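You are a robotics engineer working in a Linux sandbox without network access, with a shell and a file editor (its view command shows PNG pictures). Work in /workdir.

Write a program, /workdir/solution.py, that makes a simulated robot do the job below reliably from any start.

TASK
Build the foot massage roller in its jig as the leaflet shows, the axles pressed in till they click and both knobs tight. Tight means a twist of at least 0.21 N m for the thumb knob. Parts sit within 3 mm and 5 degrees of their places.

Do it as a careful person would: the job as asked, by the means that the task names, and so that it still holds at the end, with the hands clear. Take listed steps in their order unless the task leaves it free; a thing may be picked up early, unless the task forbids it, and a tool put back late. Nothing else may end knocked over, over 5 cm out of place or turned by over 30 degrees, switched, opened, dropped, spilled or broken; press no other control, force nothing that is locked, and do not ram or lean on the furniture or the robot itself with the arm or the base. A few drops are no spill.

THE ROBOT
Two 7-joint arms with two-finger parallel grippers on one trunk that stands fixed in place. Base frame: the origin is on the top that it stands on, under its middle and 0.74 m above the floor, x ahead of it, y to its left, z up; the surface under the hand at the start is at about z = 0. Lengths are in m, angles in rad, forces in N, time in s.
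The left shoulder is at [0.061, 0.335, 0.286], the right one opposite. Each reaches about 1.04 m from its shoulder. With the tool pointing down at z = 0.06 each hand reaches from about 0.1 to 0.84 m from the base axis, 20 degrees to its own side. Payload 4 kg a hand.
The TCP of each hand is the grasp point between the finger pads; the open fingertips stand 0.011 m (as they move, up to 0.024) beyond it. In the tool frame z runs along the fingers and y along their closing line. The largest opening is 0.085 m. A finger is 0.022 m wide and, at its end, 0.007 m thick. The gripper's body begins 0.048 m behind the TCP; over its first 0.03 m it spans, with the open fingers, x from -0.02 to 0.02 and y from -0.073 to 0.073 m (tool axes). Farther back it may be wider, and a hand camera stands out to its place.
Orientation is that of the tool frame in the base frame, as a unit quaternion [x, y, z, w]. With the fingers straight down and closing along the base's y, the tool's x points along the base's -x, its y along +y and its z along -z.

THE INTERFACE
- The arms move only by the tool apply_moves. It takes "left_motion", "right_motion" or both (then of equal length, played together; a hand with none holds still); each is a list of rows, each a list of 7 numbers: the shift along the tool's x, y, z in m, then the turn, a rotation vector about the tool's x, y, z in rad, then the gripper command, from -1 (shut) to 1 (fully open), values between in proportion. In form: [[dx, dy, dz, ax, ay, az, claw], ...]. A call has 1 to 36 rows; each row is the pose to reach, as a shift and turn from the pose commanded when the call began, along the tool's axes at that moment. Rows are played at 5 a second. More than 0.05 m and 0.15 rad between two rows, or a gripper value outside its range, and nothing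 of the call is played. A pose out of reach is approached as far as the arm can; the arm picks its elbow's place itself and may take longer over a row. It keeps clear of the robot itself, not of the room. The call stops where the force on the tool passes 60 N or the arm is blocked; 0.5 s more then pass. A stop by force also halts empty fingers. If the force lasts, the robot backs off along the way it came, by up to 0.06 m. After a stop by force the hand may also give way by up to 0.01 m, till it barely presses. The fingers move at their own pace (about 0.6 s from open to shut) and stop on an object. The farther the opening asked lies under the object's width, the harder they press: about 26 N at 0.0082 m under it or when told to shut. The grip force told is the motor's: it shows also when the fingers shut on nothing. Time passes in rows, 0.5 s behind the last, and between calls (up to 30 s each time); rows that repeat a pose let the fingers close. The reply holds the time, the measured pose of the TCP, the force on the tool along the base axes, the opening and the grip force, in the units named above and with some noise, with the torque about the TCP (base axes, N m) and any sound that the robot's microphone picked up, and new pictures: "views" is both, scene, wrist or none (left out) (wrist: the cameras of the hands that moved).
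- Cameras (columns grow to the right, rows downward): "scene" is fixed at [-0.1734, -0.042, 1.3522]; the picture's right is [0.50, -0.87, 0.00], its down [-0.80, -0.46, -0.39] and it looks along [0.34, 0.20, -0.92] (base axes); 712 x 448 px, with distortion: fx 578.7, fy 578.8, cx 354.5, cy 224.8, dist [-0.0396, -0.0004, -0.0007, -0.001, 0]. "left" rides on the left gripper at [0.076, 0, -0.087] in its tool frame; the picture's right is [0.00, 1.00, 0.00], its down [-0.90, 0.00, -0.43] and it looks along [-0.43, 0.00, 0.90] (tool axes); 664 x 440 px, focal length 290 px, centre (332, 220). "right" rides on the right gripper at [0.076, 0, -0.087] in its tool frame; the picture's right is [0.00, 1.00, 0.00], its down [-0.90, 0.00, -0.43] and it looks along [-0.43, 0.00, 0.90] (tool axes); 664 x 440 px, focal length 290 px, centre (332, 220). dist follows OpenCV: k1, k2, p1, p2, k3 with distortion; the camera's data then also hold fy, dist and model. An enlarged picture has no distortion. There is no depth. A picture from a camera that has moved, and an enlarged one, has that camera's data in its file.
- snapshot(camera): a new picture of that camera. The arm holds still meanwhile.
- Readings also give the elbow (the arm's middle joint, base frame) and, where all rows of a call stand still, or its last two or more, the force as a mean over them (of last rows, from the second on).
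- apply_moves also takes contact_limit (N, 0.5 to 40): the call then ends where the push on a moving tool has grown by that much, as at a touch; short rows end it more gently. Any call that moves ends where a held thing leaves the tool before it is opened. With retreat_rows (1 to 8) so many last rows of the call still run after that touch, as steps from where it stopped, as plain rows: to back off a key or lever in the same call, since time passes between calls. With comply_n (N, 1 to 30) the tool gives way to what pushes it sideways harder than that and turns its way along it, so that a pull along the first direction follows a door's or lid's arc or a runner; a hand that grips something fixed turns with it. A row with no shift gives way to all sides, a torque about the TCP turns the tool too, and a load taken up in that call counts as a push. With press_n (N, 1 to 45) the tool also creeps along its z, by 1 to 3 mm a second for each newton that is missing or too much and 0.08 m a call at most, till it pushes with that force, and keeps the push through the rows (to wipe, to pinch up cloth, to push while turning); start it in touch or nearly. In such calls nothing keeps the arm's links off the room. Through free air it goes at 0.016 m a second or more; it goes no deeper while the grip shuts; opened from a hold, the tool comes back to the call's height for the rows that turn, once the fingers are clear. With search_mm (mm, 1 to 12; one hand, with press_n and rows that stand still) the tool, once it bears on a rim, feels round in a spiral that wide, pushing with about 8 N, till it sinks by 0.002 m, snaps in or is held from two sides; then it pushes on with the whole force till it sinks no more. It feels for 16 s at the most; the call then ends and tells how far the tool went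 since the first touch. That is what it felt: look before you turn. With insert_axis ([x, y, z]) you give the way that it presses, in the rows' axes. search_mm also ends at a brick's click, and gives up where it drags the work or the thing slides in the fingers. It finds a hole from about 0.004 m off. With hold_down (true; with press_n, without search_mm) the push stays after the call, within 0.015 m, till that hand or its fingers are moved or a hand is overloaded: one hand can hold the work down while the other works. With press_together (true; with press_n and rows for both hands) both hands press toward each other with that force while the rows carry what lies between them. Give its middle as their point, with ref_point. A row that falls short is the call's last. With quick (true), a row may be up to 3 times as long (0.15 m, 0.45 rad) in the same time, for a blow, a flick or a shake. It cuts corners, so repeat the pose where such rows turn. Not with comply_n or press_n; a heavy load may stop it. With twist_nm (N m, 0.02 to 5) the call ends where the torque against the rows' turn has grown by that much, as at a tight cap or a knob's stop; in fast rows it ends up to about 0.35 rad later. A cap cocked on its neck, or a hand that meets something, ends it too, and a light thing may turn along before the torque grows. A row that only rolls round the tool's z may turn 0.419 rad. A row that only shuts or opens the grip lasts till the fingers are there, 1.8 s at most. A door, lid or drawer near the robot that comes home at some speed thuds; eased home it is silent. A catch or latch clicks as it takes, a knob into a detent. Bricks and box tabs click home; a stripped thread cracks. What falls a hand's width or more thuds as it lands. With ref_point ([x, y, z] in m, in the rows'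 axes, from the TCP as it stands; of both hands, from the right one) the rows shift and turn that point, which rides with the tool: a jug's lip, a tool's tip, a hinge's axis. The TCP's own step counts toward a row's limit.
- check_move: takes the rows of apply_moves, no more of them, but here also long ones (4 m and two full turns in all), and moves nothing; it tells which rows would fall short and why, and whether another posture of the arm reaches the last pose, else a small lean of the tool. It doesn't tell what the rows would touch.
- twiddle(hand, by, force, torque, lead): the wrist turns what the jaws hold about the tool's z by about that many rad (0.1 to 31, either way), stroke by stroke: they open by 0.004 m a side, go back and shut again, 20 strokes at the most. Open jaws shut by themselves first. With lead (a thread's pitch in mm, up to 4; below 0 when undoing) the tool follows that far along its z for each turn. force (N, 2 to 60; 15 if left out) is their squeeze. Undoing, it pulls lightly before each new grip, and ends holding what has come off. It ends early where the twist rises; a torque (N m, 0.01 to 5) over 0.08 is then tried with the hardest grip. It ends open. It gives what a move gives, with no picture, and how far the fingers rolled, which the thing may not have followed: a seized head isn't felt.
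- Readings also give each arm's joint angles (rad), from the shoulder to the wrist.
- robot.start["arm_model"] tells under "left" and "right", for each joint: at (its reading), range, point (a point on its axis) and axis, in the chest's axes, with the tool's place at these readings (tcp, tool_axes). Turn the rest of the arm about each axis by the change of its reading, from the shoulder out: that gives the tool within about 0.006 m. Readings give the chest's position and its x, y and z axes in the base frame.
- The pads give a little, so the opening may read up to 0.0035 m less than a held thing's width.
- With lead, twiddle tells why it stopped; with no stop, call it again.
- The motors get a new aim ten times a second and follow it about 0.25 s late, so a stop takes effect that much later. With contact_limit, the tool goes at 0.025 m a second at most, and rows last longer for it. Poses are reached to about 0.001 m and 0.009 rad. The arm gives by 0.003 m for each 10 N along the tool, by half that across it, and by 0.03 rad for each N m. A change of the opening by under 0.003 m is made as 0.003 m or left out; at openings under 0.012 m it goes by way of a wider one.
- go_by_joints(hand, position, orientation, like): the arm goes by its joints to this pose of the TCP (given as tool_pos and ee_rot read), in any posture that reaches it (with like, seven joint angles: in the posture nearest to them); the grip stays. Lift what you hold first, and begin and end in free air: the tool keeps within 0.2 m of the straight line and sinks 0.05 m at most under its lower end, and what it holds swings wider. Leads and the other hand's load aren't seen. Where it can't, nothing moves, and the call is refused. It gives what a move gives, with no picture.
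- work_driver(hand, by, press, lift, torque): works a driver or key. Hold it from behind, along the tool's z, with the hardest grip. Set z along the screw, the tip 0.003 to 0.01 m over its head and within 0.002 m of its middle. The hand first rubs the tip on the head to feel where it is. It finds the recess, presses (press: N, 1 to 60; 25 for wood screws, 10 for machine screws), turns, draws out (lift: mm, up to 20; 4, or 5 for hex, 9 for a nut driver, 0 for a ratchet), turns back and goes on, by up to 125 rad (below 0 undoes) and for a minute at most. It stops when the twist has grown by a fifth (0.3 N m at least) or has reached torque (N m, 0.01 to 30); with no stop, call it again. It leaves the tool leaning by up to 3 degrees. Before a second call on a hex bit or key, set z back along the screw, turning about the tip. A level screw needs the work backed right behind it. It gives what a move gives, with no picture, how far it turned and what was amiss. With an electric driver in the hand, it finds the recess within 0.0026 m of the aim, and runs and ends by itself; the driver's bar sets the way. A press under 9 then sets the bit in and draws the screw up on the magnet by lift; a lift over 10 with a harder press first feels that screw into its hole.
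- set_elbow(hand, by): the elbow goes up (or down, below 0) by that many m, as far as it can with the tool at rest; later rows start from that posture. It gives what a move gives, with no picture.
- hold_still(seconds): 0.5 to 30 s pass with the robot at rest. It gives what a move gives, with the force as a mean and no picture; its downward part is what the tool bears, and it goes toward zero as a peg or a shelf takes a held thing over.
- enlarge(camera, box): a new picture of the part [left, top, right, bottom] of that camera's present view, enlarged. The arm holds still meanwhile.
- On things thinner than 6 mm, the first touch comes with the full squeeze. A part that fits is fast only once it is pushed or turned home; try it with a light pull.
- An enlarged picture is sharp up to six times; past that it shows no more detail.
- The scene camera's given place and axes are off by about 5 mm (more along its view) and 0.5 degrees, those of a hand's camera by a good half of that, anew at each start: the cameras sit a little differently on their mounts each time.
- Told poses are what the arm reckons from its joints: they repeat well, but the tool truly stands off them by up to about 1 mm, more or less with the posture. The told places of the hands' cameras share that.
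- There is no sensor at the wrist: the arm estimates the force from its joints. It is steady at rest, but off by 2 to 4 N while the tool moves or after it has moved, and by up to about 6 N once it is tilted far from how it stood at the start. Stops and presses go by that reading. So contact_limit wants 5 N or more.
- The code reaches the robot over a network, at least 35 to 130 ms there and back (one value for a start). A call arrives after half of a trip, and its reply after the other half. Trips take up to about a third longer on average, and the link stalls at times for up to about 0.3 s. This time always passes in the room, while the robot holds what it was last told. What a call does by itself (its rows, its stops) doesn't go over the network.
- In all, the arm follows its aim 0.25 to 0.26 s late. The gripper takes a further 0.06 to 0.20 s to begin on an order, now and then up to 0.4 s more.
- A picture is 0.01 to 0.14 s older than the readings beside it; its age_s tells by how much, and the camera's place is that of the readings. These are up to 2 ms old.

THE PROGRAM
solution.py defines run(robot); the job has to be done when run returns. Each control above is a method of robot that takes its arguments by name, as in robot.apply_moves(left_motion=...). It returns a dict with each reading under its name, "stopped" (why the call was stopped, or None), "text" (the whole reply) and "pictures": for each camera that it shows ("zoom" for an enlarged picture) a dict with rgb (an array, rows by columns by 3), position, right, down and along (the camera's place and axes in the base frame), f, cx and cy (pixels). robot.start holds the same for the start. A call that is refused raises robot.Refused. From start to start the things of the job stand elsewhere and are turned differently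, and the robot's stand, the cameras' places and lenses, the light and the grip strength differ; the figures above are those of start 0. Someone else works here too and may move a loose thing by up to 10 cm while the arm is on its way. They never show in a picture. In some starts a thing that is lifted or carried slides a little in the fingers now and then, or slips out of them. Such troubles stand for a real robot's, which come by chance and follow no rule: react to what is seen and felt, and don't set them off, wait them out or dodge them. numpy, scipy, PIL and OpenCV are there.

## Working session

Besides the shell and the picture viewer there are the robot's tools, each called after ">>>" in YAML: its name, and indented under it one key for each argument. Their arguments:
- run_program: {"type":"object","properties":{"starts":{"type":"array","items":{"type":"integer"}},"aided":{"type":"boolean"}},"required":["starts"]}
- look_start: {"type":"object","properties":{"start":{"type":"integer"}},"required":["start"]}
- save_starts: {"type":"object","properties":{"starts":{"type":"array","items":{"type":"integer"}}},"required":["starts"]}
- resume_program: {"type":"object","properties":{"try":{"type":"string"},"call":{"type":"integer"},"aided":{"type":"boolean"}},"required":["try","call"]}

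Start 0 reads:
time: 0.0
left_tool_pos: [0.4096, 0.4747, 0.2849]
left_ee_rot: [0.0, 1.0, 0.0, 0.0]
left_wrist_force: [0.0, 0.0, 0.0]
left_moment: [0.0, 0.0, 0.0]
left_finger_gap: 0.0851
left_gripper_force: 0.1
left_joint angles: [0.195, 0.222, 0.735, 1.731, -0.157, 1.248, -2.566]
left_elbow: [0.156, 0.318, 0.695]
right_tool_pos: [0.3763, 0.0088, 0.2739]
right_ee_rot: [0.0, 1.0, 0.0, 0.0]
right_wrist_force: [0.0, 0.0, 0.0]
right_moment: [0.0, 0.0, 0.0]
right_finger_gap: 0.0851
right_gripper_force: 0.1
right_joint angles: [0.798, 0.396, -0.028, 1.466, 0.012, 1.279, 2.314]
right_elbow: [0.1771, -0.2171, 0.674]
chest position: [0.0003, 0.0001, 0.2856]
chest axes: [[1.0, 0.0004, 0.0], [-0.0004, 1.0, 0.0], [0.0, 0.0, 1.0]]
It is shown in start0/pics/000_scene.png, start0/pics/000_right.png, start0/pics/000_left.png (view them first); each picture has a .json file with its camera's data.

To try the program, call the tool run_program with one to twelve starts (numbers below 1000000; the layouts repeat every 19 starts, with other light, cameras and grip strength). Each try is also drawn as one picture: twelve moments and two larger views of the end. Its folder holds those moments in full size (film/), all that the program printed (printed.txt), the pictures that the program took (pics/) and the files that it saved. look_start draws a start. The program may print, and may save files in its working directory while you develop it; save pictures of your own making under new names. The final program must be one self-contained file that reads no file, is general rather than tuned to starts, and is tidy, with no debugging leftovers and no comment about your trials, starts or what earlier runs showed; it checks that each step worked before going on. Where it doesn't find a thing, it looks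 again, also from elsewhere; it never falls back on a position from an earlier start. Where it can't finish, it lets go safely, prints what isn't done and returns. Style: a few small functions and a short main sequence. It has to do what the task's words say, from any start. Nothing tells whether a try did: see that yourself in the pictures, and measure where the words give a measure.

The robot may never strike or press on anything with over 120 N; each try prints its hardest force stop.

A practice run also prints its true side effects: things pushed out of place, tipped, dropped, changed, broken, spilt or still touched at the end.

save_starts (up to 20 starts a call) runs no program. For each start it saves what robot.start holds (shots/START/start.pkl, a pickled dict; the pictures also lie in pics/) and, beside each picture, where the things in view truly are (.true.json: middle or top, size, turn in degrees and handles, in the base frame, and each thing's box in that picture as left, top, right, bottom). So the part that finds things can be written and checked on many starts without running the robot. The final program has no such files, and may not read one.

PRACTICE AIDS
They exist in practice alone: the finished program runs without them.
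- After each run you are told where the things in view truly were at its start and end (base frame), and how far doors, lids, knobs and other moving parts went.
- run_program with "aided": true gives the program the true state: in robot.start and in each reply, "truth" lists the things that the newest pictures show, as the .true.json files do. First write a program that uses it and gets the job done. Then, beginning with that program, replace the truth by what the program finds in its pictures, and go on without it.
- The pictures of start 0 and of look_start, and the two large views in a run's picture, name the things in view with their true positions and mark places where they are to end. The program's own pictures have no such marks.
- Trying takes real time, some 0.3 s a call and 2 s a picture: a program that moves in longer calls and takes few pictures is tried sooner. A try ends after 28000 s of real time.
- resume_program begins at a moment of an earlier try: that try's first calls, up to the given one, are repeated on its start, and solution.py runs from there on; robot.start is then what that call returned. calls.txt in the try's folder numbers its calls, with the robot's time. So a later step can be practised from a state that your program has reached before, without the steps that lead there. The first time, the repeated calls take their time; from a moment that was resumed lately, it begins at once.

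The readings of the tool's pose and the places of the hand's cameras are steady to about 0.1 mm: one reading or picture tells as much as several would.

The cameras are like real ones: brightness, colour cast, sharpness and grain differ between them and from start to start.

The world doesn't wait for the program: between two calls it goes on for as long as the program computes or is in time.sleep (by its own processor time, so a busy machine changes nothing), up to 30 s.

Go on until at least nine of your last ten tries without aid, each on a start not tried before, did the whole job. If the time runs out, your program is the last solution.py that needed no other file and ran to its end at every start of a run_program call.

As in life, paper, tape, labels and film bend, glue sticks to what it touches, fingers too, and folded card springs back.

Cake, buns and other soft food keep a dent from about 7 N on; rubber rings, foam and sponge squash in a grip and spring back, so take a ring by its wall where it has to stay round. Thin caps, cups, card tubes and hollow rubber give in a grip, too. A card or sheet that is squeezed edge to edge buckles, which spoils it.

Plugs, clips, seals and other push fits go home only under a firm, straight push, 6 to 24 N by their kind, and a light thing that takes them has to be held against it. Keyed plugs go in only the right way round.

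```bash
cd /workdir; ls -laR . | head -50; cat start0/pics/*.json; nproc; free -g
```

```text
.:
total 16
drwxr-xr-x  4 agent agent 4096 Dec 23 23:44 .
drwxr-xr-x 22 root  root  4096 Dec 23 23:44 ..
drwxr-xr-x  2 agent agent 4096 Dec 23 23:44 pics
drwxr-xr-x  3 agent agent 4096 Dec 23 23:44 start0

./pics:
total 8
drwxr-xr-x 2 agent agent 4096 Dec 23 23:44 .
drwxr-xr-x 4 agent agent 4096 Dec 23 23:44 ..

./start0:
total 12
drwxr-xr-x 3 agent agent 4096 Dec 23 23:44 .
drwxr-xr-x 4 agent agent 4096 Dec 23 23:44 ..
drwxr-xr-x 2 agent agent 4096 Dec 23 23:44 pics

./start0/pics:
total 1392
drwxr-xr-x 2 agent agent   4096 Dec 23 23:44 .
drwxr-xr-x 3 agent agent   4096 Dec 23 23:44 ..
-rw-r--r-- 1 agent agent    195 Jan  1  1970 000_left.json
-rw-r--r-- 1 agent agent 398701 Jan  1  1970 000_left.png
-rw-r--r-- 1 agent agent    195 Jan  1  1970 000_right.json
-rw-r--r-- 1 agent agent 463938 Jan  1  1970 000_right.png
-rw-r--r-- 1 agent agent    278 Jan  1  1970 000_scene.json
-rw-r--r-- 1 agent agent 535495 Jan  1  1970 000_scene.png
{"position": [0.3333, 0.4741, 0.3723], "right": [-0.0009, 1.0, 0.0011], "down": [0.9024, 0.0004, 0.4309], "along": [0.4309, 0.0014, -0.9024], "f": 289.8, "cx": 332.0, "cy": 220.0, "age_s": 0.074}{"position": [0.3001, 0.0097, 0.3595], "right": [-0.0009, 1.0, 0.0007], "down": [0.9024, 0.0005, 0.4311], "along": [0.4311, 0.0011, -0.9024], "f": 289.8, "cx": 332.0, "cy": 220.0, "age_s": 0.092}{"position": [-0.1734, -0.042, 1.3522], "right": [0.4998, -0.8662, 0.0], "down": [-0.7968, -0.4597, -0.3921], "along": [0.3396, 0.196, -0.9199], "f": 578.7, "cx": 354.5, "cy": 224.8, "fy": 578.8, "dist": [-0.0396, -0.0004, -0.0007, -0.001, 0], "model": "radial", "age_s": 0.102}2
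               total        used        free      shared  buff/cache   available
Mem:               3           0           3           0           0           3
Swap:              0           0           0
```

View /workdir/start0/pics/000_scene.png

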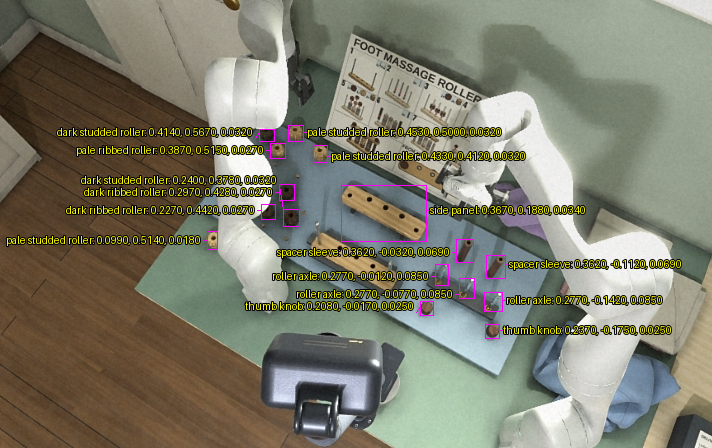

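View /workdir/start0/pics/000_right.png

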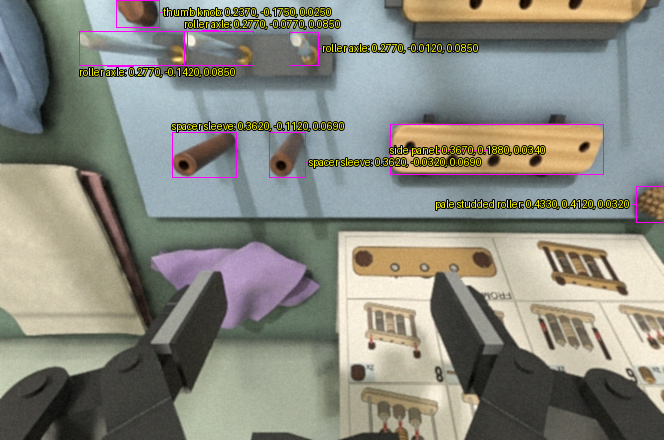

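View /workdir/start0/pics/000_left.png

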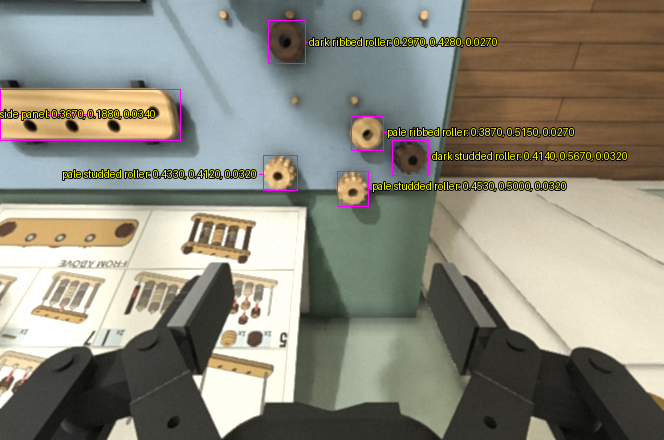

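>>> save_starts:
  starts: [0,1,2,3,4,5,6,7,8,9,10,11,12,13,14,15,16,17,18,19]

```text
shots/0: start.pkl, pics/000_scene.true.json, pics/000_right.true.json, pics/000_left.true.json
shots/1: start.pkl, pics/000_scene.true.json, pics/000_right.true.json, pics/000_left.true.json
shots/2: start.pkl, pics/000_scene.true.json, pics/000_right.true.json, pics/000_left.true.json
shots/3: start.pkl, pics/000_scene.true.json, pics/000_right.true.json, pics/000_left.true.json
shots/4: start.pkl, pics/000_scene.true.json, pics/000_right.true.json, pics/000_left.true.json
shots/5: start.pkl, pics/000_scene.true.json, pics/000_right.true.json, pics/000_left.true.json
shots/6: start.pkl, pics/000_scene.true.json, pics/000_right.true.json, pics/000_left.true.json
shots/7: start.pkl, pics/000_scene.true.json, pics/000_right.true.json, pics/000_left.true.json
shots/8: start.pkl, pics/000_scene.true.json, pics/000_right.true.json, pics/000_left.true.json
shots/9: start.pkl, pics/000_scene.true.json, pics/000_right.true.json, pics/000_left.true.json
shots/10: start.pkl, pics/000_scene.true.json, pics/000_right.true.json, pics/000_left.true.json
shots/11: start.pkl, pics/000_scene.true.json, pics/000_right.true.json, pics/000_left.true.json
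shots/12: start.pkl, pics/000_scene.true.json, pics/000_right.true.json, pics/000_left.true.json
shots/13: start.pkl, pics/000_scene.true.json, pics/000_right.true.json, pics/000_left.true.json
shots/14: start.pkl, pics/000_scene.true.json, pics/000_right.true.json, pics/000_left.true.json
shots/15: start.pkl, pics/000_scene.true.json, pics/000_right.true.json, pics/000_left.true.json
shots/16: start.pkl, pics/000_scene.true.json, pics/000_right.true.json, pics/000_left.true.json
shots/17: start.pkl, pics/000_scene.true.json, pics/000_right.true.json, pics/000_left.true.json
shots/18: start.pkl, pics/000_scene.true.json, pics/000_right.true.json, pics/000_left.true.json
shots/19: start.pkl, pics/000_scene.true.json, pics/000_right.true.json, pics/000_left.true.json
```

>>> look_start:
  start: 1

```text
time: 0.0
left_tool_pos: [0.4144, 0.4696, 0.2827]
left_ee_rot: [0.0, 1.0, 0.0, 0.0]
left_wrist_force: [0.0, 0.0, 0.0]
left_moment: [0.0, 0.0, 0.0]
left_finger_gap: 0.0851
left_gripper_force: 0.1
left_joint angles: [0.089, 0.215, 0.578, 1.726, -0.124, 1.236, -2.623]
left_elbow: [0.1529, 0.3278, 0.6961]
right_tool_pos: [0.3712, 0.0611, 0.2662]
right_ee_rot: [0.0, 1.0, 0.0, 0.0]
right_wrist_force: [0.0, 0.0, 0.0]
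right_moment: [0.0, 0.0, 0.0]
right_finger_gap: 0.0851
right_gripper_force: 0.0
right_joint angles: [0.913, 0.485, 0.026, 1.351, -0.012, 1.306, 2.257]
right_elbow: [0.184, -0.178, 0.6579]
chest position: [0.0, -0.0, 0.2859]
chest axes: [[1.0, 0.0, 0.0], [0.0, 1.0, 0.0], [0.0, 0.0, 1.0]]
pictures: runs/002_start1/pics/000_scene.png, runs/002_start1/pics/000_right.png, runs/002_start1/pics/000_left.png
```

```bash
cd /workdir; cat shots/0/pics/000_scene.true.json; echo; cat shots/0/pics/000_right.true.json; echo; python3 -c "
import pickle
d=pickle.load(open('shots/0/start.pkl','rb'))
for k,v in d.items():
    if k=='pictures':
        for c,p in v.items(): print(c,{a:(b.shape if hasattr(b,'shape') else b) for a,b in p.items()})
    else: print(repr(k),':',v)
"; python3 -V; pip list 2>/dev/null
```

```text
{"time_s": 0.0, "things": [{"name": "side panel", "centre": [0.367, 0.188, 0.034], "size": [0.224, 0.052, 0.016], "yaw": -90.0, "tilt": 0, "foot_top_z": [0.026, 0.042], "box": [341, 185, 426, 241]}, {"name": "pale studded roller", "centre": [0.099, 0.514, 0.018], "size": [0.036, 0.034, 0.035], "yaw": 3.0, "tilt": 0, "foot_top_z": [0.0, 0.036], "box": [207, 231, 217, 249]}, {"name": "dark studded roller", "centre": [0.414, 0.567, 0.032], "size": [0.036, 0.034, 0.035], "yaw": -93.0, "tilt": 0, "foot_top_z": [0.014, 0.05], "box": [259, 129, 274, 141]}, {"name": "dark ribbed roller", "centre": [0.297, 0.428, 0.027], "size": [0.036, 0.034, 0.027], "yaw": -42.0, "tilt": 0, "foot_top_z": [0.014, 0.041], "box": [279, 184, 294, 200]}, {"name": "pale ribbed roller", "centre": [0.387, 0.515, 0.027], "size": [0.036, 0.034, 0.027], "yaw": 100.0, "tilt": 0, "foot_top_z": [0.014, 0.041], "box": [270, 143, 285, 158]}, {"name": "dark ribbed roller", "centre": [0.227, 0.442, 0.027], "size":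 [0.036, 0.034, 0.027], "yaw": -114.0, "tilt": 0, "foot_top_z": [0.014, 0.041], "box": [261, 204, 275, 219]}, {"name": "pale studded roller", "centre": [0.453, 0.5, 0.032], "size": [0.036, 0.034, 0.035], "yaw": 146.0, "tilt": 0, "foot_top_z": [0.014, 0.05], "box": [288, 125, 303, 141]}, {"name": "dark studded roller", "centre": [0.24, 0.378, 0.032], "size": [0.036, 0.034, 0.035], "yaw": -102.0, "tilt": 0, "foot_top_z": [0.014, 0.05], "box": [283, 209, 299, 226]}, {"name": "pale studded roller", "centre": [0.433, 0.412, 0.032], "size": [0.036, 0.034, 0.035], "yaw": -159.0, "tilt": 0, "foot_top_z": [0.014, 0.05], "box": [313, 145, 327, 162]}, {"name": "spacer sleeve", "centre": [0.362, -0.032, 0.069], "size": [0.02, 0.02, 0.11], "yaw": -90.0, "tilt": 0, "foot_top_z": [0.014, 0.124], "box": [456, 239, 473, 262]}, {"name": "spacer sleeve", "centre": [0.362, -0.112, 0.069], "size": [0.02, 0.02, 0.11], "yaw": -90.0, "tilt": 0, "foot_top_z": [0.014, 0.124], "box": [486, 255, 505, 278]}, {"name": "roller axle", "centre": [0.277, -0.012, 0.085], "size": [0.016, 0.016, 0.132], "yaw": -90.0, "tilt": 0, "foot_top_z": [0.019, 0.151], "box": [435, 264, 448, 285]}, {"name": "roller axle", "centre": [0.277, -0.077, 0.085], "size": [0.016, 0.016, 0.132], "yaw": -90.0, "tilt": 0, "foot_top_z": [0.019, 0.151], "box": [459, 278, 474, 298]}, {"name": "roller axle", "centre": [0.277, -0.142, 0.085], "size": [0.016, 0.016, 0.132], "yaw": -90.0, "tilt": 0, "foot_top_z": [0.019, 0.151], "box": [484, 292, 502, 311]}, {"name": "thumb knob", "centre": [0.208, -0.017, 0.025], "size": [0.03, 0.03, 0.022], "yaw": -143.0, "tilt": 0, "foot_top_z": [0.014, 0.036], "box": [420, 301, 433, 315]}, {"name": "thumb knob", "centre": [0.237, -0.175, 0.025], "size": [0.03, 0.03, 0.022], "yaw": 79.0, "tilt": 0, "foot_top_z":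 [0.014, 0.036], "box": [485, 324, 499, 338]}]}
{"time_s": 0.0, "things": [{"name": "side panel", "centre": [0.367, 0.188, 0.034], "size": [0.224, 0.052, 0.016], "yaw": -90.0, "tilt": 0, "foot_top_z": [0.026, 0.042], "box": [390, 124, 603, 174]}, {"name": "pale studded roller", "centre": [0.099, 0.514, 0.018], "size": [0.036, 0.034, 0.035], "yaw": 3.0, "tilt": 0, "foot_top_z": [0.0, 0.036]}, {"name": "dark studded roller", "centre": [0.414, 0.567, 0.032], "size": [0.036, 0.034, 0.035], "yaw": -93.0, "tilt": 0, "foot_top_z": [0.014, 0.05]}, {"name": "dark ribbed roller", "centre": [0.297, 0.428, 0.027], "size": [0.036, 0.034, 0.027], "yaw": -42.0, "tilt": 0, "foot_top_z": [0.014, 0.041]}, {"name": "pale ribbed roller", "centre": [0.387, 0.515, 0.027], "size": [0.036, 0.034, 0.027], "yaw": 100.0, "tilt": 0, "foot_top_z": [0.014, 0.041]}, {"name": "dark ribbed roller", "centre": [0.227, 0.442, 0.027], "size": [0.036, 0.034, 0.027], "yaw": -114.0, "tilt": 0, "foot_top_z": [0.014, 0.041]}, {"name": "pale studded roller", "centre": [0.453, 0.5, 0.032], "size": [0.036, 0.034, 0.035], "yaw": 146.0, "tilt": 0, "foot_top_z": [0.014, 0.05]}, {"name": "dark studded roller", "centre": [0.24, 0.378, 0.032], "size": [0.036, 0.034, 0.035], "yaw": -102.0, "tilt": 0, "foot_top_z": [0.014, 0.05]}, {"name": "pale studded roller", "centre": [0.433, 0.412, 0.032], "size": [0.036, 0.034, 0.035], "yaw": -159.0, "tilt": 0, "foot_top_z": [0.014, 0.05], "box": [636, 186, 664, 222]}, {"name": "spacer sleeve", "centre": [0.362, -0.032, 0.069], "size": [0.02, 0.02, 0.11], "yaw": -90.0, "tilt": 0, "foot_top_z": [0.014, 0.124], "box": [269, 132, 305, 177]}, {"name": "spacer sleeve", "centre": [0.362, -0.112, 0.069], "size": [0.02, 0.02, 0.11], "yaw": -90.0, "tilt": 0, "foot_top_z": [0.014, 0.124], "box":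 [172, 132, 236, 177]}, {"name": "roller axle", "centre": [0.277, -0.012, 0.085], "size": [0.016, 0.016, 0.132], "yaw": -90.0, "tilt": 0, "foot_top_z": [0.019, 0.151], "box": [289, 32, 318, 65]}, {"name": "roller axle", "centre": [0.277, -0.077, 0.085], "size": [0.016, 0.016, 0.132], "yaw": -90.0, "tilt": 0, "foot_top_z": [0.019, 0.151], "box": [184, 31, 253, 65]}, {"name": "roller axle", "centre": [0.277, -0.142, 0.085], "size": [0.016, 0.016, 0.132], "yaw": -90.0, "tilt": 0, "foot_top_z": [0.019, 0.151], "box": [79, 31, 187, 65]}, {"name": "thumb knob", "centre": [0.208, -0.017, 0.025], "size": [0.03, 0.03, 0.022], "yaw": -143.0, "tilt": 0, "foot_top_z": [0.014, 0.036]}, {"name": "thumb knob", "centre": [0.237, -0.175, 0.025], "size": [0.03, 0.03, 0.022], "yaw": 79.0, "tilt": 0, "foot_top_z": [0.014, 0.036], "box": [116, 0, 159, 27]}]}
'stopped' : None
'text' : time: 0.0
left_tool_pos: [0.4096, 0.4747, 0.2849]
left_ee_rot: [0.0, 1.0, 0.0, 0.0]
left_wrist_force: [0.0, 0.0, 0.0]
left_moment: [0.0, 0.0, 0.0]
left_finger_gap: 0.0851
left_gripper_force: 0.1
left_joint angles: [0.195, 0.222, 0.735, 1.731, -0.157, 1.248, -2.566]
left_elbow: [0.156, 0.318, 0.695]
right_tool_pos: [0.3763, 0.0088, 0.2739]
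right_ee_rot: [0.0, 1.0, 0.0, 0.0]
right_wrist_force: [0.0, 0.0, 0.0]
right_moment: [0.0, 0.0, 0.0]
right_finger_gap: 0.0851
right_gripper_force: 0.1
right_joint angles: [0.798, 0.396, -0.028, 1.466, 0.012, 1.279, 2.314]
right_elbow: [0.1771, -0.2171, 0.674]
chest position: [0.0003, 0.0001, 0.2856]
chest axes: [[1.0, 0.0004, 0.0], [-0.0004, 1.0, 0.0], [0.0, 0.0, 1.0]]
'time' : 0.0
'left_tool_pos' : [0.4096, 0.4747, 0.2849]
'left_ee_rot' : [0.0, 1.0, 0.0, 0.0]
'left_wrist_force' : [0.0, 0.0, 0.0]
'left_moment' : [0.0, 0.0, 0.0]
'left_finger_gap' : 0.0851
'left_gripper_force' : 0.1
'left_joint angles' : [0.195, 0.222, 0.735, 1.731, -0.157, 1.248, -2.566]
'left_elbow' : [0.156, 0.318, 0.695]
'right_tool_pos' : [0.3763, 0.0088, 0.2739]
'right_ee_rot' : [0.0, 1.0, 0.0, 0.0]
'right_wrist_force' : [0.0, 0.0, 0.0]
'right_moment' : [0.0, 0.0, 0.0]
'right_finger_gap' : 0.0851
'right_gripper_force' : 0.1
'right_joint angles' : [0.798, 0.396, -0.028, 1.466, 0.012, 1.279, 2.314]
'right_elbow' : [0.1771, -0.2171, 0.674]
'chest position' : [0.0003, 0.0001, 0.2856]
'chest axes' : [[1.0, 0.0004, 0.0], [-0.0004, 1.0, 0.0], [0.0, 0.0, 1.0]]
scene {'position': (3,), 'right': (3,), 'down': (3,), 'along': (3,), 'f': 578.7, 'cx': 354.5, 'cy': 224.8, 'fy': 578.8, 'dist': (5,), 'model': 'radial', 'age_s': 0.102, 'rgb': (448, 712, 3)}
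right {'position': (3,), 'right': (3,), 'down': (3,), 'along': (3,), 'f': 289.8, 'cx': 332.0, 'cy': 220.0, 'age_s': 0.092, 'rgb': (440, 664, 3)}
left {'position': (3,), 'right': (3,), 'down': (3,), 'along': (3,), 'f': 289.8, 'cx': 332.0, 'cy': 220.0, 'age_s': 0.074, 'rgb': (440, 664, 3)}
'arm_model' : {'left': {'at': [0.19618, 0.22253, 0.73409, 1.73119, -0.15621, 1.24774, -2.56581], 'range': [[-3.05433, 3.05433], [-2.19911, 2.19911], [-3.05433, 3.05433], [0.03491, 2.53073], [-3.05433, 3.05433], [-2.04204, 2.04204], [-3.05433, 3.05433]], 'point': [[0.06, 0.33, -0.1283], [0.061, 0.3353, 0.0], [0.1078, 0.3325, 0.2052], [0.1565, 0.318, 0.4095], [0.3255, 0.4201, 0.3424], [0.4098, 0.4746, 0.3088], [0.4099, 0.4745, 0.1413]], 'axis': [[0.0, 0.0, -1.0], [0.195, 0.9808, 0.0], [0.2164, -0.043, 0.9754], [-0.4961, 0.8556, 0.1478], [0.7955, 0.5161, -0.3174], [-0.5442, 0.839, 0.0002], [0.0, 0.0003, -1.0]], 'slides': [False, False, False, False, False, False, False], 'tcp': [0.4099, 0.4745, -0.0007], 'tool_axes': [[-1.0, 0.0003, 0.0], [0.0003, 1.0, 0.0003], [0.0, 0.0003, -1.0]]}, 'right': {'at': [0.79762, 0.39689, -0.0281, 1.46625, 0.01169, 1.27845, 2.31448], 'range': [[-3.05433, 3.05433], [-2.19911, 2.19911], [-3.05433, 3.05433], [0.03491, 2.53073], [-3.05433, 3.05433], [-2.04204, 2.04204], [-3.05433, 3.05433]], 'point': [[0.06, -0.33, -0.1283], [0.0638, -0.3338, 0.0], [0.1252, -0.28, 0.1941], [0.1773, -0.2175, 0.3882], [0.3078, -0.0663, 0.3282], [0.3764, 0.0085, 0.2977], [0.3763, 0.0086, 0.1302]], 'axis': [[0.0, 0.0, 1.0], [-0.7157, 0.6984, 0.0], [-0.2699, -0.2766, -0.9223], [-0.7336, 0.6795, 0.0109], [-0.6485, -0.7047, 0.288], [-0.7359, 0.6771, -0.0003], [-0.0003, 0.0001, 1.0]], 'slides': [False, False, False, False, False, False, False], 'tcp': [0.3763, 0.0086, -0.0118], 'tool_axes':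 [[-1.0, 0.0002, -0.0003], [0.0002, 1.0, -0.0001], [0.0003, -0.0001, -1.0]]}}
Python 3.13.15
```

View /workdir/runs/002_start1/pics/000_scene.png

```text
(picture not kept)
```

```bash
cd /workdir; mkdir -p dev; cat > dev/sheet.py <<'E'
import pickle, numpy as np, cv2, json
for cam in ['scene','left','right']:
  for k in range(0,20,6):
    ims=[]
    for s in range(k,min(k+6,20)):
        d=pickle.load(open(f'shots/{s}/start.pkl','rb'))
        im=d['pictures'][cam]['rgb'][:,:,::-1].copy()
        cv2.putText(im,str(s),(10,30),0,1,(0,0,255),2)
        ims.append(cv2.resize(im,(712,448)))
    while len(ims)<6: ims.append(ims[0]*0)
    cv2.imwrite(f'dev/sheet_{cam}_{k}.png',np.vstack([np.hstack(ims[i:i+2]) for i in (0,2,4)]))
for s in range(20):
    d=pickle.load(open(f'shots/{s}/start.pkl','rb'))
    p=d['pictures']
    print(s,d['left_tool_pos'],d['right_tool_pos'],d['chest position'],p['scene']['position'],p['scene']['rgb'].shape,p['left']['f'],p['right']['f'],p['left']['rgb'].shape,p['left'].get('dist'))
    seen={}
    for c in p:
        for t in json.load(open(f'shots/{s}/pics/000_{c}.true.json'))['things']:
            seen[(t['name'],tuple(t['centre']))]=t
    for k in sorted(seen):
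        t=seen[k]; print('    ',t['name'],t['centre'],t['size'],t['yaw'],t['tilt'],{a:b for a,b in t.items() if a not in('name','centre','size','yaw','tilt','box')})
E
python3 dev/sheet.py > dev/starts.txt; head -150 dev/starts.txt; python3 -c "import cv2,scipy,numpy;print(cv2.__version__,scipy.__version__,numpy.__version__)"
```

```text
0 [0.4096, 0.4747, 0.2849] [0.3763, 0.0088, 0.2739] [0.0003, 0.0001, 0.2856] [-0.1734 -0.042   1.3522] (448, 712, 3) 289.8 289.8 (440, 664, 3) None
     dark ribbed roller [0.227, 0.442, 0.027] [0.036, 0.034, 0.027] -114.0 0 {'foot_top_z': [0.014, 0.041]}
     dark ribbed roller [0.297, 0.428, 0.027] [0.036, 0.034, 0.027] -42.0 0 {'foot_top_z': [0.014, 0.041]}
     dark studded roller [0.24, 0.378, 0.032] [0.036, 0.034, 0.035] -102.0 0 {'foot_top_z': [0.014, 0.05]}
     dark studded roller [0.414, 0.567, 0.032] [0.036, 0.034, 0.035] -93.0 0 {'foot_top_z': [0.014, 0.05]}
     pale ribbed roller [0.387, 0.515, 0.027] [0.036, 0.034, 0.027] 100.0 0 {'foot_top_z': [0.014, 0.041]}
     pale studded roller [0.099, 0.514, 0.018] [0.036, 0.034, 0.035] 3.0 0 {'foot_top_z': [0.0, 0.036]}
     pale studded roller [0.433, 0.412, 0.032] [0.036, 0.034, 0.035] -159.0 0 {'foot_top_z': [0.014, 0.05]}
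     pale studded roller [0.453, 0.5, 0.032] [0.036, 0.034, 0.035] 146.0 0 {'foot_top_z': [0.014, 0.05]}
     roller axle [0.277, -0.142, 0.085] [0.016, 0.016, 0.132] -90.0 0 {'foot_top_z': [0.019, 0.151]}
     roller axle [0.277, -0.077, 0.085] [0.016, 0.016, 0.132] -90.0 0 {'foot_top_z': [0.019, 0.151]}
     roller axle [0.277, -0.012, 0.085] [0.016, 0.016, 0.132] -90.0 0 {'foot_top_z': [0.019, 0.151]}
     side panel [0.367, 0.188, 0.034] [0.224, 0.052, 0.016] -90.0 0 {'foot_top_z': [0.026, 0.042]}
     spacer sleeve [0.362, -0.112, 0.069] [0.02, 0.02, 0.11] -90.0 0 {'foot_top_z': [0.014, 0.124]}
     spacer sleeve [0.362, -0.032, 0.069] [0.02, 0.02, 0.11] -90.0 0 {'foot_top_z': [0.014, 0.124]}
     thumb knob [0.208, -0.017, 0.025] [0.03, 0.03, 0.022] -143.0 0 {'foot_top_z': [0.014, 0.036]}
     thumb knob [0.237, -0.175, 0.025] [0.03, 0.03, 0.022] 79.0 0 {'foot_top_z': [0.014, 0.036]}
1 [0.4144, 0.4696, 0.2827] [0.3712, 0.0611, 0.2662] [0.0, -0.0, 0.2859] [0.0932 1.0781 0.3521] (448, 712, 3) 289.8 289.8 (440, 664, 3) None
     dark ribbed roller [0.232, 0.46, 0.027] [0.036, 0.034, 0.027] 19.0 0 {'foot_top_z': [0.014, 0.041]}
     dark ribbed roller [0.352, 0.429, 0.027] [0.036, 0.034, 0.027] -114.0 0 {'foot_top_z': [0.014, 0.041]}
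     dark studded roller [0.158, 0.355, 0.017] [0.036, 0.034, 0.035] -90.0 90 {'foot_top_z': [-0.005, 0.04]}
     dark studded roller [0.489, 0.51, 0.032] [0.036, 0.034, 0.035] 78.0 0 {'foot_top_z': [0.014, 0.05]}
     pale ribbed roller [0.265, 0.377, 0.027] [0.036, 0.034, 0.027] 58.0 0 {'foot_top_z': [0.014, 0.041]}
     pale ribbed roller [0.454, 0.578, 0.027] [0.036, 0.034, 0.027] 87.0 0 {'foot_top_z': [0.014, 0.041]}
     pale studded roller [0.159, 0.507, 0.018] [0.036, 0.034, 0.035] 146.0 0 {'foot_top_z': [0.0, 0.036]}
     pale studded roller [0.181, 0.598, 0.024] [0.036, 0.034, 0.035] -111.0 27 {'foot_top_z': [-0.003, 0.05]}
     pale studded roller [0.376, 0.556, 0.032] [0.036, 0.034, 0.035] -115.0 0 {'foot_top_z': [0.014, 0.05]}
     pale studded roller [0.474, 0.438, 0.032] [0.036, 0.034, 0.035] 84.0 0 {'foot_top_z': [0.014, 0.05]}
     roller axle [0.327, -0.142, 0.085] [0.016, 0.016, 0.132] -90.0 0 {'foot_top_z': [0.019, 0.151]}
     roller axle [0.327, -0.077, 0.085] [0.016, 0.016, 0.132] -90.0 0 {'foot_top_z': [0.019, 0.151]}
     roller axle [0.327, -0.012, 0.085] [0.016, 0.016, 0.132] -90.0 0 {'foot_top_z': [0.019, 0.151]}
     side panel [0.417, 0.188, 0.034] [0.224, 0.052, 0.016] -90.0 0 {'foot_top_z': [0.026, 0.042]}
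     spacer sleeve [0.412, -0.112, 0.069] [0.02, 0.02, 0.11] -90.0 0 {'foot_top_z': [0.014, 0.124]}
     spacer sleeve [0.412, -0.032, 0.069] [0.02, 0.02, 0.11] -90.0 0 {'foot_top_z': [0.014, 0.124]}
2 [0.385, 0.5202, 0.338] [0.3704, 0.0672, 0.2604] [-0.0001, -0.0, 0.2859] [0.0537 0.1051 1.0849] (448, 712, 3) 289.8 289.8 (440, 664, 3) None
     dark ribbed roller [0.222, 0.566, 0.027] [0.036, 0.034, 0.027] -108.0 0 {'foot_top_z': [0.014, 0.041]}
     dark ribbed roller [0.321, 0.474, 0.027] [0.036, 0.034, 0.027] 28.0 0 {'foot_top_z': [0.014, 0.041]}
     dark studded roller [0.125, 0.408, 0.018] [0.036, 0.034, 0.035] 158.0 0 {'foot_top_z': [0.0, 0.036]}
     dark studded roller [0.433, 0.473, 0.032] [0.036, 0.034, 0.035] -128.0 0 {'foot_top_z': [0.014, 0.05]}
     pale ribbed roller [0.272, 0.414, 0.027] [0.036, 0.034, 0.027] -90.0 0 {'foot_top_z': [0.014, 0.041]}
     pale ribbed roller [0.324, 0.532, 0.027] [0.036, 0.034, 0.027] -82.0 0 {'foot_top_z': [0.014, 0.041]}
     pale studded roller [0.192, 0.482, 0.032] [0.036, 0.034, 0.035] -90.0 0 {'foot_top_z': [0.014, 0.05]}
     pale studded roller [0.326, 0.612, 0.032] [0.036, 0.034, 0.035] -32.0 0 {'foot_top_z': [0.014, 0.05]}
     pale studded roller [0.401, 0.612, 0.032] [0.036, 0.034, 0.035] -47.0 0 {'foot_top_z': [0.014, 0.05]}
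     roller axle [0.277, -0.092, 0.085] [0.016, 0.016, 0.132] -90.0 0 {'foot_top_z': [0.019, 0.151]}
     roller axle [0.277, -0.027, 0.085] [0.016, 0.016, 0.132] -90.0 0 {'foot_top_z': [0.019, 0.151]}
     roller axle [0.277, 0.038, 0.085] [0.016, 0.016, 0.132] -90.0 0 {'foot_top_z': [0.019, 0.151]}
     side panel [0.367, 0.238, 0.034] [0.224, 0.052, 0.016] -90.0 0 {'foot_top_z': [0.026, 0.042]}
     spacer sleeve [0.362, -0.062, 0.069] [0.02, 0.02, 0.11] -90.0 0 {'foot_top_z': [0.014, 0.124]}
     spacer sleeve [0.362, 0.018, 0.069] [0.02, 0.02, 0.11] -90.0 0 {'foot_top_z': [0.014, 0.124]}
     thumb knob [0.114, -0.07, 0.011] [0.03, 0.03, 0.022] 58.0 180 {'foot_top_z': [0.0, 0.022]}
3 [0.501, 0.4346, 0.3188] [0.4546, -0.069, 0.2821] [0.0, -0.0, 0.2858] [-0.095  -0.145   1.3316] (448, 712, 3) 289.8 289.8 (440, 664, 3) None
     dark ribbed roller [0.3, 0.363, 0.027] [0.036, 0.034, 0.027] -68.0 0 {'foot_top_z': [0.014, 0.041]}
     dark ribbed roller [0.38, 0.353, 0.027] [0.036, 0.034, 0.027] 61.0 0 {'foot_top_z': [0.014, 0.041]}
     dark studded roller [0.214, 0.243, 0.032] [0.036, 0.034, 0.035] 95.0 0 {'foot_top_z': [0.014, 0.05]}
     dark studded roller [0.475, 0.356, 0.032] [0.036, 0.034, 0.035] 32.0 0 {'foot_top_z': [0.014, 0.05]}
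     pale ribbed roller [0.281, 0.25, 0.027] [0.036, 0.034, 0.027] 150.0 0 {'foot_top_z': [0.014, 0.041]}
     pale ribbed roller [0.406, 0.435, 0.027] [0.036, 0.034, 0.027] -172.0 0 {'foot_top_z': [0.014, 0.041]}
     pale studded roller [0.166, 0.324, 0.017] [0.036, 0.034, 0.035] 81.0 90 {'foot_top_z': [0.0, 0.034]}
     pale studded roller [0.176, 0.474, 0.018] [0.036, 0.034, 0.035] -136.0 0 {'foot_top_z': [0.0, 0.036]}
     pale studded roller [0.323, 0.435, 0.032] [0.036, 0.034, 0.035] -91.0 0 {'foot_top_z': [0.014, 0.05]}
     pale studded roller [0.489, 0.417, 0.032] [0.036, 0.034, 0.035] -109.0 0 {'foot_top_z': [0.014, 0.05]}
     roller axle [0.327, -0.242, 0.085] [0.016, 0.016, 0.132] -90.0 0 {'foot_top_z': [0.019, 0.151]}
     roller axle [0.327, -0.177, 0.085] [0.016, 0.016, 0.132] -90.0 0 {'foot_top_z': [0.019, 0.151]}
     roller axle [0.327, -0.112, 0.085] [0.016, 0.016, 0.132] -90.0 0 {'foot_top_z': [0.019, 0.151]}
     side panel [0.417, 0.088, 0.034] [0.224, 0.052, 0.016] -90.0 0 {'foot_top_z': [0.026, 0.042]}
     spacer sleeve [0.412, -0.212, 0.069] [0.02, 0.02, 0.11] -90.0 0 {'foot_top_z': [0.014, 0.124]}
     spacer sleeve [0.412, -0.132, 0.069] [0.02, 0.02, 0.11] -90.0 0 {'foot_top_z': [0.014, 0.124]}
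4 [0.4537, 0.4326, 0.2857] [0.3729, 0.052, 0.316] [-0.0, 0.0, 0.2857] [-0.6558  1.1976  1.1174] (448, 712, 3) 289.8 289.8 (440, 664, 3) None
     dark ribbed roller [0.163, 0.543, 0.013] [0.036, 0.034, 0.027] 54.0 0 {'foot_top_z': [0.0, 0.027]}
     dark ribbed roller [0.367, 0.476, 0.027] [0.036, 0.034, 0.027] 162.0 0 {'foot_top_z': [0.014, 0.041]}
     dark studded roller [0.178, 0.365, 0.018] [0.036, 0.034, 0.035] 116.0 0 {'foot_top_z': [0.0, 0.036]}
     dark studded roller [0.387, 0.541, 0.032] [0.036, 0.034, 0.035] 176.0 0 {'foot_top_z': [0.014, 0.05]}
     pale ribbed roller [0.31, 0.344, 0.027] [0.036, 0.034, 0.027] -176.0 0 {'foot_top_z': [0.014, 0.041]}
     pale ribbed roller [0.449, 0.579, 0.027] [0.036, 0.034, 0.027] -74.0 0 {'foot_top_z': [0.014, 0.041]}
     pale studded roller [0.151, 0.441, 0.018] [0.036, 0.034, 0.035] 159.0 0 {'foot_top_z': [0.0, 0.036]}
     pale studded roller [0.283, 0.577, 0.032] [0.036, 0.034, 0.035] -164.0 0 {'foot_top_z': [0.014, 0.05]}
     pale studded roller [0.352, 0.597, 0.032] [0.036, 0.034, 0.035] -97.0 0 {'foot_top_z': [0.014, 0.05]}
     pale studded roller [0.448, 0.49, 0.032] [0.036, 0.034, 0.035] 82.0 0 {'foot_top_z': [0.014, 0.05]}
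     roller axle [0.327, -0.142, 0.085] [0.016, 0.016, 0.132] -90.0 0 {'foot_top_z': [0.019, 0.151]}
     roller axle [0.327, -0.077, 0.085] [0.016, 0.016, 0.132] -90.0 0 {'foot_top_z': [0.019, 0.151]}
     roller axle [0.327, -0.012, 0.085] [0.016, 0.016, 0.132] -90.0 0 {'foot_top_z': [0.019, 0.151]}
     side panel [0.417, 0.188, 0.034] [0.224, 0.052, 0.016] -90.0 0 {'foot_top_z': [0.026, 0.042]}
     spacer sleeve [0.412, -0.112, 0.069] [0.02, 0.02, 0.11] -90.0 0 {'foot_top_z': [0.014, 0.124]}
     spacer sleeve [0.412, -0.032, 0.069] [0.02, 0.02, 0.11] -90.0 0 {'foot_top_z': [0.014, 0.124]}
5 [0.348, 0.5218, 0.356] [0.3756, 0.0153, 0.2819] [-0.0001, -0.0, 0.2857] [-0.0406  0.8879  0.701 ] (448, 712, 3) 289.8 289.8 (440, 664, 3) None
     dark ribbed roller [0.272, 0.461, 0.027] [0.036, 0.034, 0.027] 127.0 0 {'foot_top_z': [0.014, 0.041]}
     dark ribbed roller [0.336, 0.416, 0.027] [0.036, 0.034, 0.027] -1.0 0 {'foot_top_z': [0.014, 0.041]}
     dark studded roller [0.155, 0.361, 0.018] [0.036, 0.034, 0.035] 127.0 0 {'foot_top_z': [0.0, 0.036]}
     dark studded roller [0.428, 0.442, 0.032] [0.036, 0.034, 0.035] 8.0 0 {'foot_top_z': [0.014, 0.05]}
     pale ribbed roller [0.322, 0.364, 0.027] [0.036, 0.034, 0.027] -90.0 0 {'foot_top_z': [0.014, 0.041]}
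     pale ribbed roller [0.44, 0.593, 0.027] [0.036, 0.034, 0.027] 98.0 0 {'foot_top_z': [0.014, 0.041]}
     pale studded roller [0.161, 0.543, 0.017] [0.036, 0.034, 0.035] 89.0 90 {'foot_top_z': [0.0, 0.034]}
     pale studded roller [0.163, 0.429, 0.017] [0.036, 0.034, 0.035] -87.0 90 {'foot_top_z': [-0.007, 0.042]}
     pale studded roller [0.36, 0.565, 0.032] [0.036, 0.034, 0.035] 70.0 0 {'foot_top_z': [0.014, 0.05]}
     pale studded roller [0.476, 0.499, 0.032] [0.036, 0.034, 0.035] -34.0 0 {'foot_top_z': [0.014, 0.05]}
     roller axle [0.327, -0.142, 0.085] [0.016, 0.016, 0.132] -90.0 0 {'foot_top_z': [0.019, 0.151]}
     roller axle [0.327, -0.077, 0.085] [0.016, 0.016, 0.132] -90.0 0 {'foot_top_z': [0.019, 0.151]}
     roller axle [0.327, -0.012, 0.085] [0.016, 0.016, 0.132] -90.0 0 {'foot_top_z': [0.019, 0.151]}
     side panel [0.417, 0.188, 0.034] [0.224, 0.052, 0.016] -90.0 0 {'foot_top_z': [0.026, 0.042]}
     spacer sleeve [0.412, -0.112, 0.069] [0.02, 0.02, 0.11] -90.0 0 {'foot_top_z': [0.014, 0.124]}
     spacer sleeve [0.412, -0.032, 0.069] [0.02, 0.02, 0.11] -90.0 0 {'foot_top_z': [0.014, 0.124]}
6 [0.3942, 0.2373, 0.3416] [0.4323, -0.1557, 0.2922] [-0.0002, 0.0001, 0.2858] [ 0.018  -0.1032  1.0361] (448, 712, 3) 289.8 289.8 (440, 664, 3) None
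     dark ribbed roller [0.151, 0.347, 0.013] [0.036, 0.034, 0.027] -29.0 0 {'foot_top_z': [0.0, 0.027]}
     dark ribbed roller [0.355, 0.323, 0.027] [0.036, 0.034, 0.027] 114.0 0 {'foot_top_z': [0.014, 0.041]}
     dark studded roller [0.16, 0.2, 0.017] [0.036, 0.034, 0.035] 96.0 90 {'foot_top_z': [0.0, 0.034]}
     dark studded roller [0.494, 0.214, 0.032] [0.036, 0.034, 0.035] 44.0 0 {'foot_top_z': [0.014, 0.05]}
     pale ribbed roller [0.269, 0.151, 0.027] [0.036, 0.034, 0.027] 159.0 0 {'foot_top_z': [0.014, 0.041]}
     pale ribbed roller [0.463, 0.299, 0.027] [0.036, 0.034, 0.027] 18.0 0 {'foot_top_z': [0.014, 0.041]}
     pale studded roller [0.164, 0.238, 0.018] [0.036, 0.034, 0.035] 115.0 0 {'foot_top_z': [0.0, 0.036]}
     pale studded roller [0.222, 0.314, 0.032] [0.036, 0.034, 0.035] -132.0 0 {'foot_top_z': [0.014, 0.05]}
     pale studded roller [0.357, 0.384, 0.032] [0.036, 0.034, 0.035] 96.0 0 {'foot_top_z': [0.014, 0.05]}
     pale studded roller [0.43, 0.36, 0.032] [0.036, 0.034, 0.035] -167.0 0 {'foot_top_z': [0.014, 0.05]}
     roller axle [0.327, -0.342, 0.085] [0.016, 0.016, 0.132] -90.0 0 {'foot_top_z': [0.019, 0.151]}
     roller axle [0.327, -0.277, 0.085] [0.016, 0.016, 0.132] -90.0 0 {'foot_top_z': [0.019, 0.151]}
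     roller axle [0.327, -0.212, 0.085] [0.016, 0.016, 0.132] -90.0 0 {'foot_top_z': [0.019, 0.151]}
     side panel [0.417, -0.012, 0.034] [0.224, 0.052, 0.016] -90.0 0 {'foot_top_z': [0.026, 0.042]}
     spacer sleeve [0.412, -0.312, 0.069] [0.02, 0.02, 0.11] -90.0 0 {'foot_top_z': [0.014, 0.124]}
     spacer sleeve [0.412, -0.232, 0.069] [0.02, 0.02, 0.11] -90.0 0 {'foot_top_z': [0.014, 0.124]}
7 [0.4706, 0.4916, 0.285] [0.3756, 0.0125, 0.2757] [0.0001, 0.0002, 0.2859] [ 0.0737 -0.0537  0.9839] (448, 712, 3) 289.8 289.8 (440, 664, 3) None
     dark ribbed roller [0.239, 0.598, 0.027] [0.036, 0.034, 0.027] -173.0 0 {'foot_top_z': [0.014, 0.041]}
     dark ribbed roller [0.449, 0.424, 0.027] [0.036, 0.034, 0.027] 60.0 0 {'foot_top_z': [0.014, 0.041]}
     dark studded roller [0.167, 0.351, 0.017] [0.036, 0.034, 0.035] -92.0 90 {'foot_top_z': [-0.007, 0.042]}
     dark studded roller [0.409, 0.57, 0.032] [0.036, 0.034, 0.035] 90.0 0 {'foot_top_z': [0.014, 0.05]}
     pale ribbed roller [0.322, 0.364, 0.027] [0.036, 0.034, 0.027] -90.0 0 {'foot_top_z': [0.014, 0.041]}
     pale ribbed roller [0.354, 0.574, 0.027] [0.036, 0.034, 0.027] -65.0 0 {'foot_top_z': [0.014, 0.041]}
     pale studded roller [0.161, 0.523, 0.018] [0.036, 0.034, 0.035] -121.0 0 {'foot_top_z': [0.0, 0.036]}
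     pale studded roller [0.214, 0.414, 0.032] [0.036, 0.034, 0.035] 163.0 0 {'foot_top_z': [0.014, 0.05]}
     pale studded roller [0.322, 0.432, 0.032] [0.036, 0.034, 0.035] -90.0 0 {'foot_top_z': [0.014, 0.05]}
     pale studded roller [0.467, 0.508, 0.032] [0.036, 0.034, 0.035] 39.0 0 {'foot_top_z': [0.014, 0.05]}
     roller axle [0.327, -0.142, 0.085] [0.016, 0.016, 0.132] -90.0 0 {'foot_top_z': [0.019, 0.151]}
     roller axle [0.327, -0.077, 0.085] [0.016, 0.016, 0.132] -90.0 0 {'foot_top_z': [0.019, 0.151]}
     roller axle [0.327, -0.012, 0.085] [0.016, 0.016, 0.132] -90.0 0 {'foot_top_z': [0.019, 0.151]}
     side panel [0.417, 0.188, 0.034] [0.224, 0.052, 0.016] -90.0 0 {'foot_top_z': [0.026, 0.042]}
     spacer sleeve [0.412, -0.112, 0.069] [0.02, 0.02, 0.11] -90.0 0 {'foot_top_z': [0.014, 0.124]}
     spacer sleeve [0.412, -0.032, 0.069] [0.02, 0.02, 0.11] -90.0 0 {'foot_top_z': [0.014, 0.124]}
8 [0.3917, 0.4895, 0.316] [0.3713, 0.062, 0.3351] [0.0001, 0.0, 0.2855] [0.1196 0.109  1.0567] (448, 712, 3) 289.8 289.8 (440, 664, 3) None
     dark ribbed roller [0.208, 0.539, 0.027] [0.036, 0.034, 0.027] -23.0 0 {'foot_top_z': [0.014, 0.041]}
     dark ribbed roller [0.478, 0.605, 0.027] [0.036, 0.034, 0.027] 145.0 0 {'foot_top_z': [0.014, 0.041]}
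     dark studded roller [0.143, 0.46, 0.018] [0.036, 0.034, 0.035] 38.0 0 {'foot_top_z': [0.0, 0.036]}
     dark studded roller [0.345, 0.524, 0.032] [0.036, 0.034, 0.035] -47.0 0 {'foot_top_z': [0.014, 0.05]}
     pale ribbed roller [0.322, 0.464, 0.027] [0.036, 0.034, 0.027] -90.0 0 {'foot_top_z': [0.014, 0.041]}
     pale ribbed roller [0.473, 0.535, 0.027] [0.036, 0.034, 0.027] 1.0 0 {'foot_top_z': [0.014, 0.041]}
     pale studded roller [0.271, 0.67, 0.032] [0.036, 0.034, 0.035] 74.0 0 {'foot_top_z': [0.014, 0.05]}
     pale studded roller [0.405, 0.561, 0.032] [0.036, 0.034, 0.035] -167.0 0 {'foot_top_z': [0.014, 0.05]}
     pale studded roller [0.415, 0.642, 0.032] [0.036, 0.034, 0.035] -71.0 0 {'foot_top_z': [0.014, 0.05]}
     roller axle [0.327, -0.042, 0.085] [0.016, 0.016, 0.132] -90.0 0 {'foot_top_z': [0.019, 0.151]}
     roller axle [0.327, 0.023, 0.085] [0.016, 0.016, 0.132] -90.0 0 {'foot_top_z': [0.019, 0.151]}
     roller axle [0.327, 0.088, 0.085] [0.016, 0.016, 0.132] -90.0 0 {'foot_top_z': [0.019, 0.151]}
     side panel [0.417, 0.288, 0.034] [0.224, 0.052, 0.016] -90.0 0 {'foot_top_z': [0.026, 0.042]}
4.12.0 1.16.1 2.3.5
```

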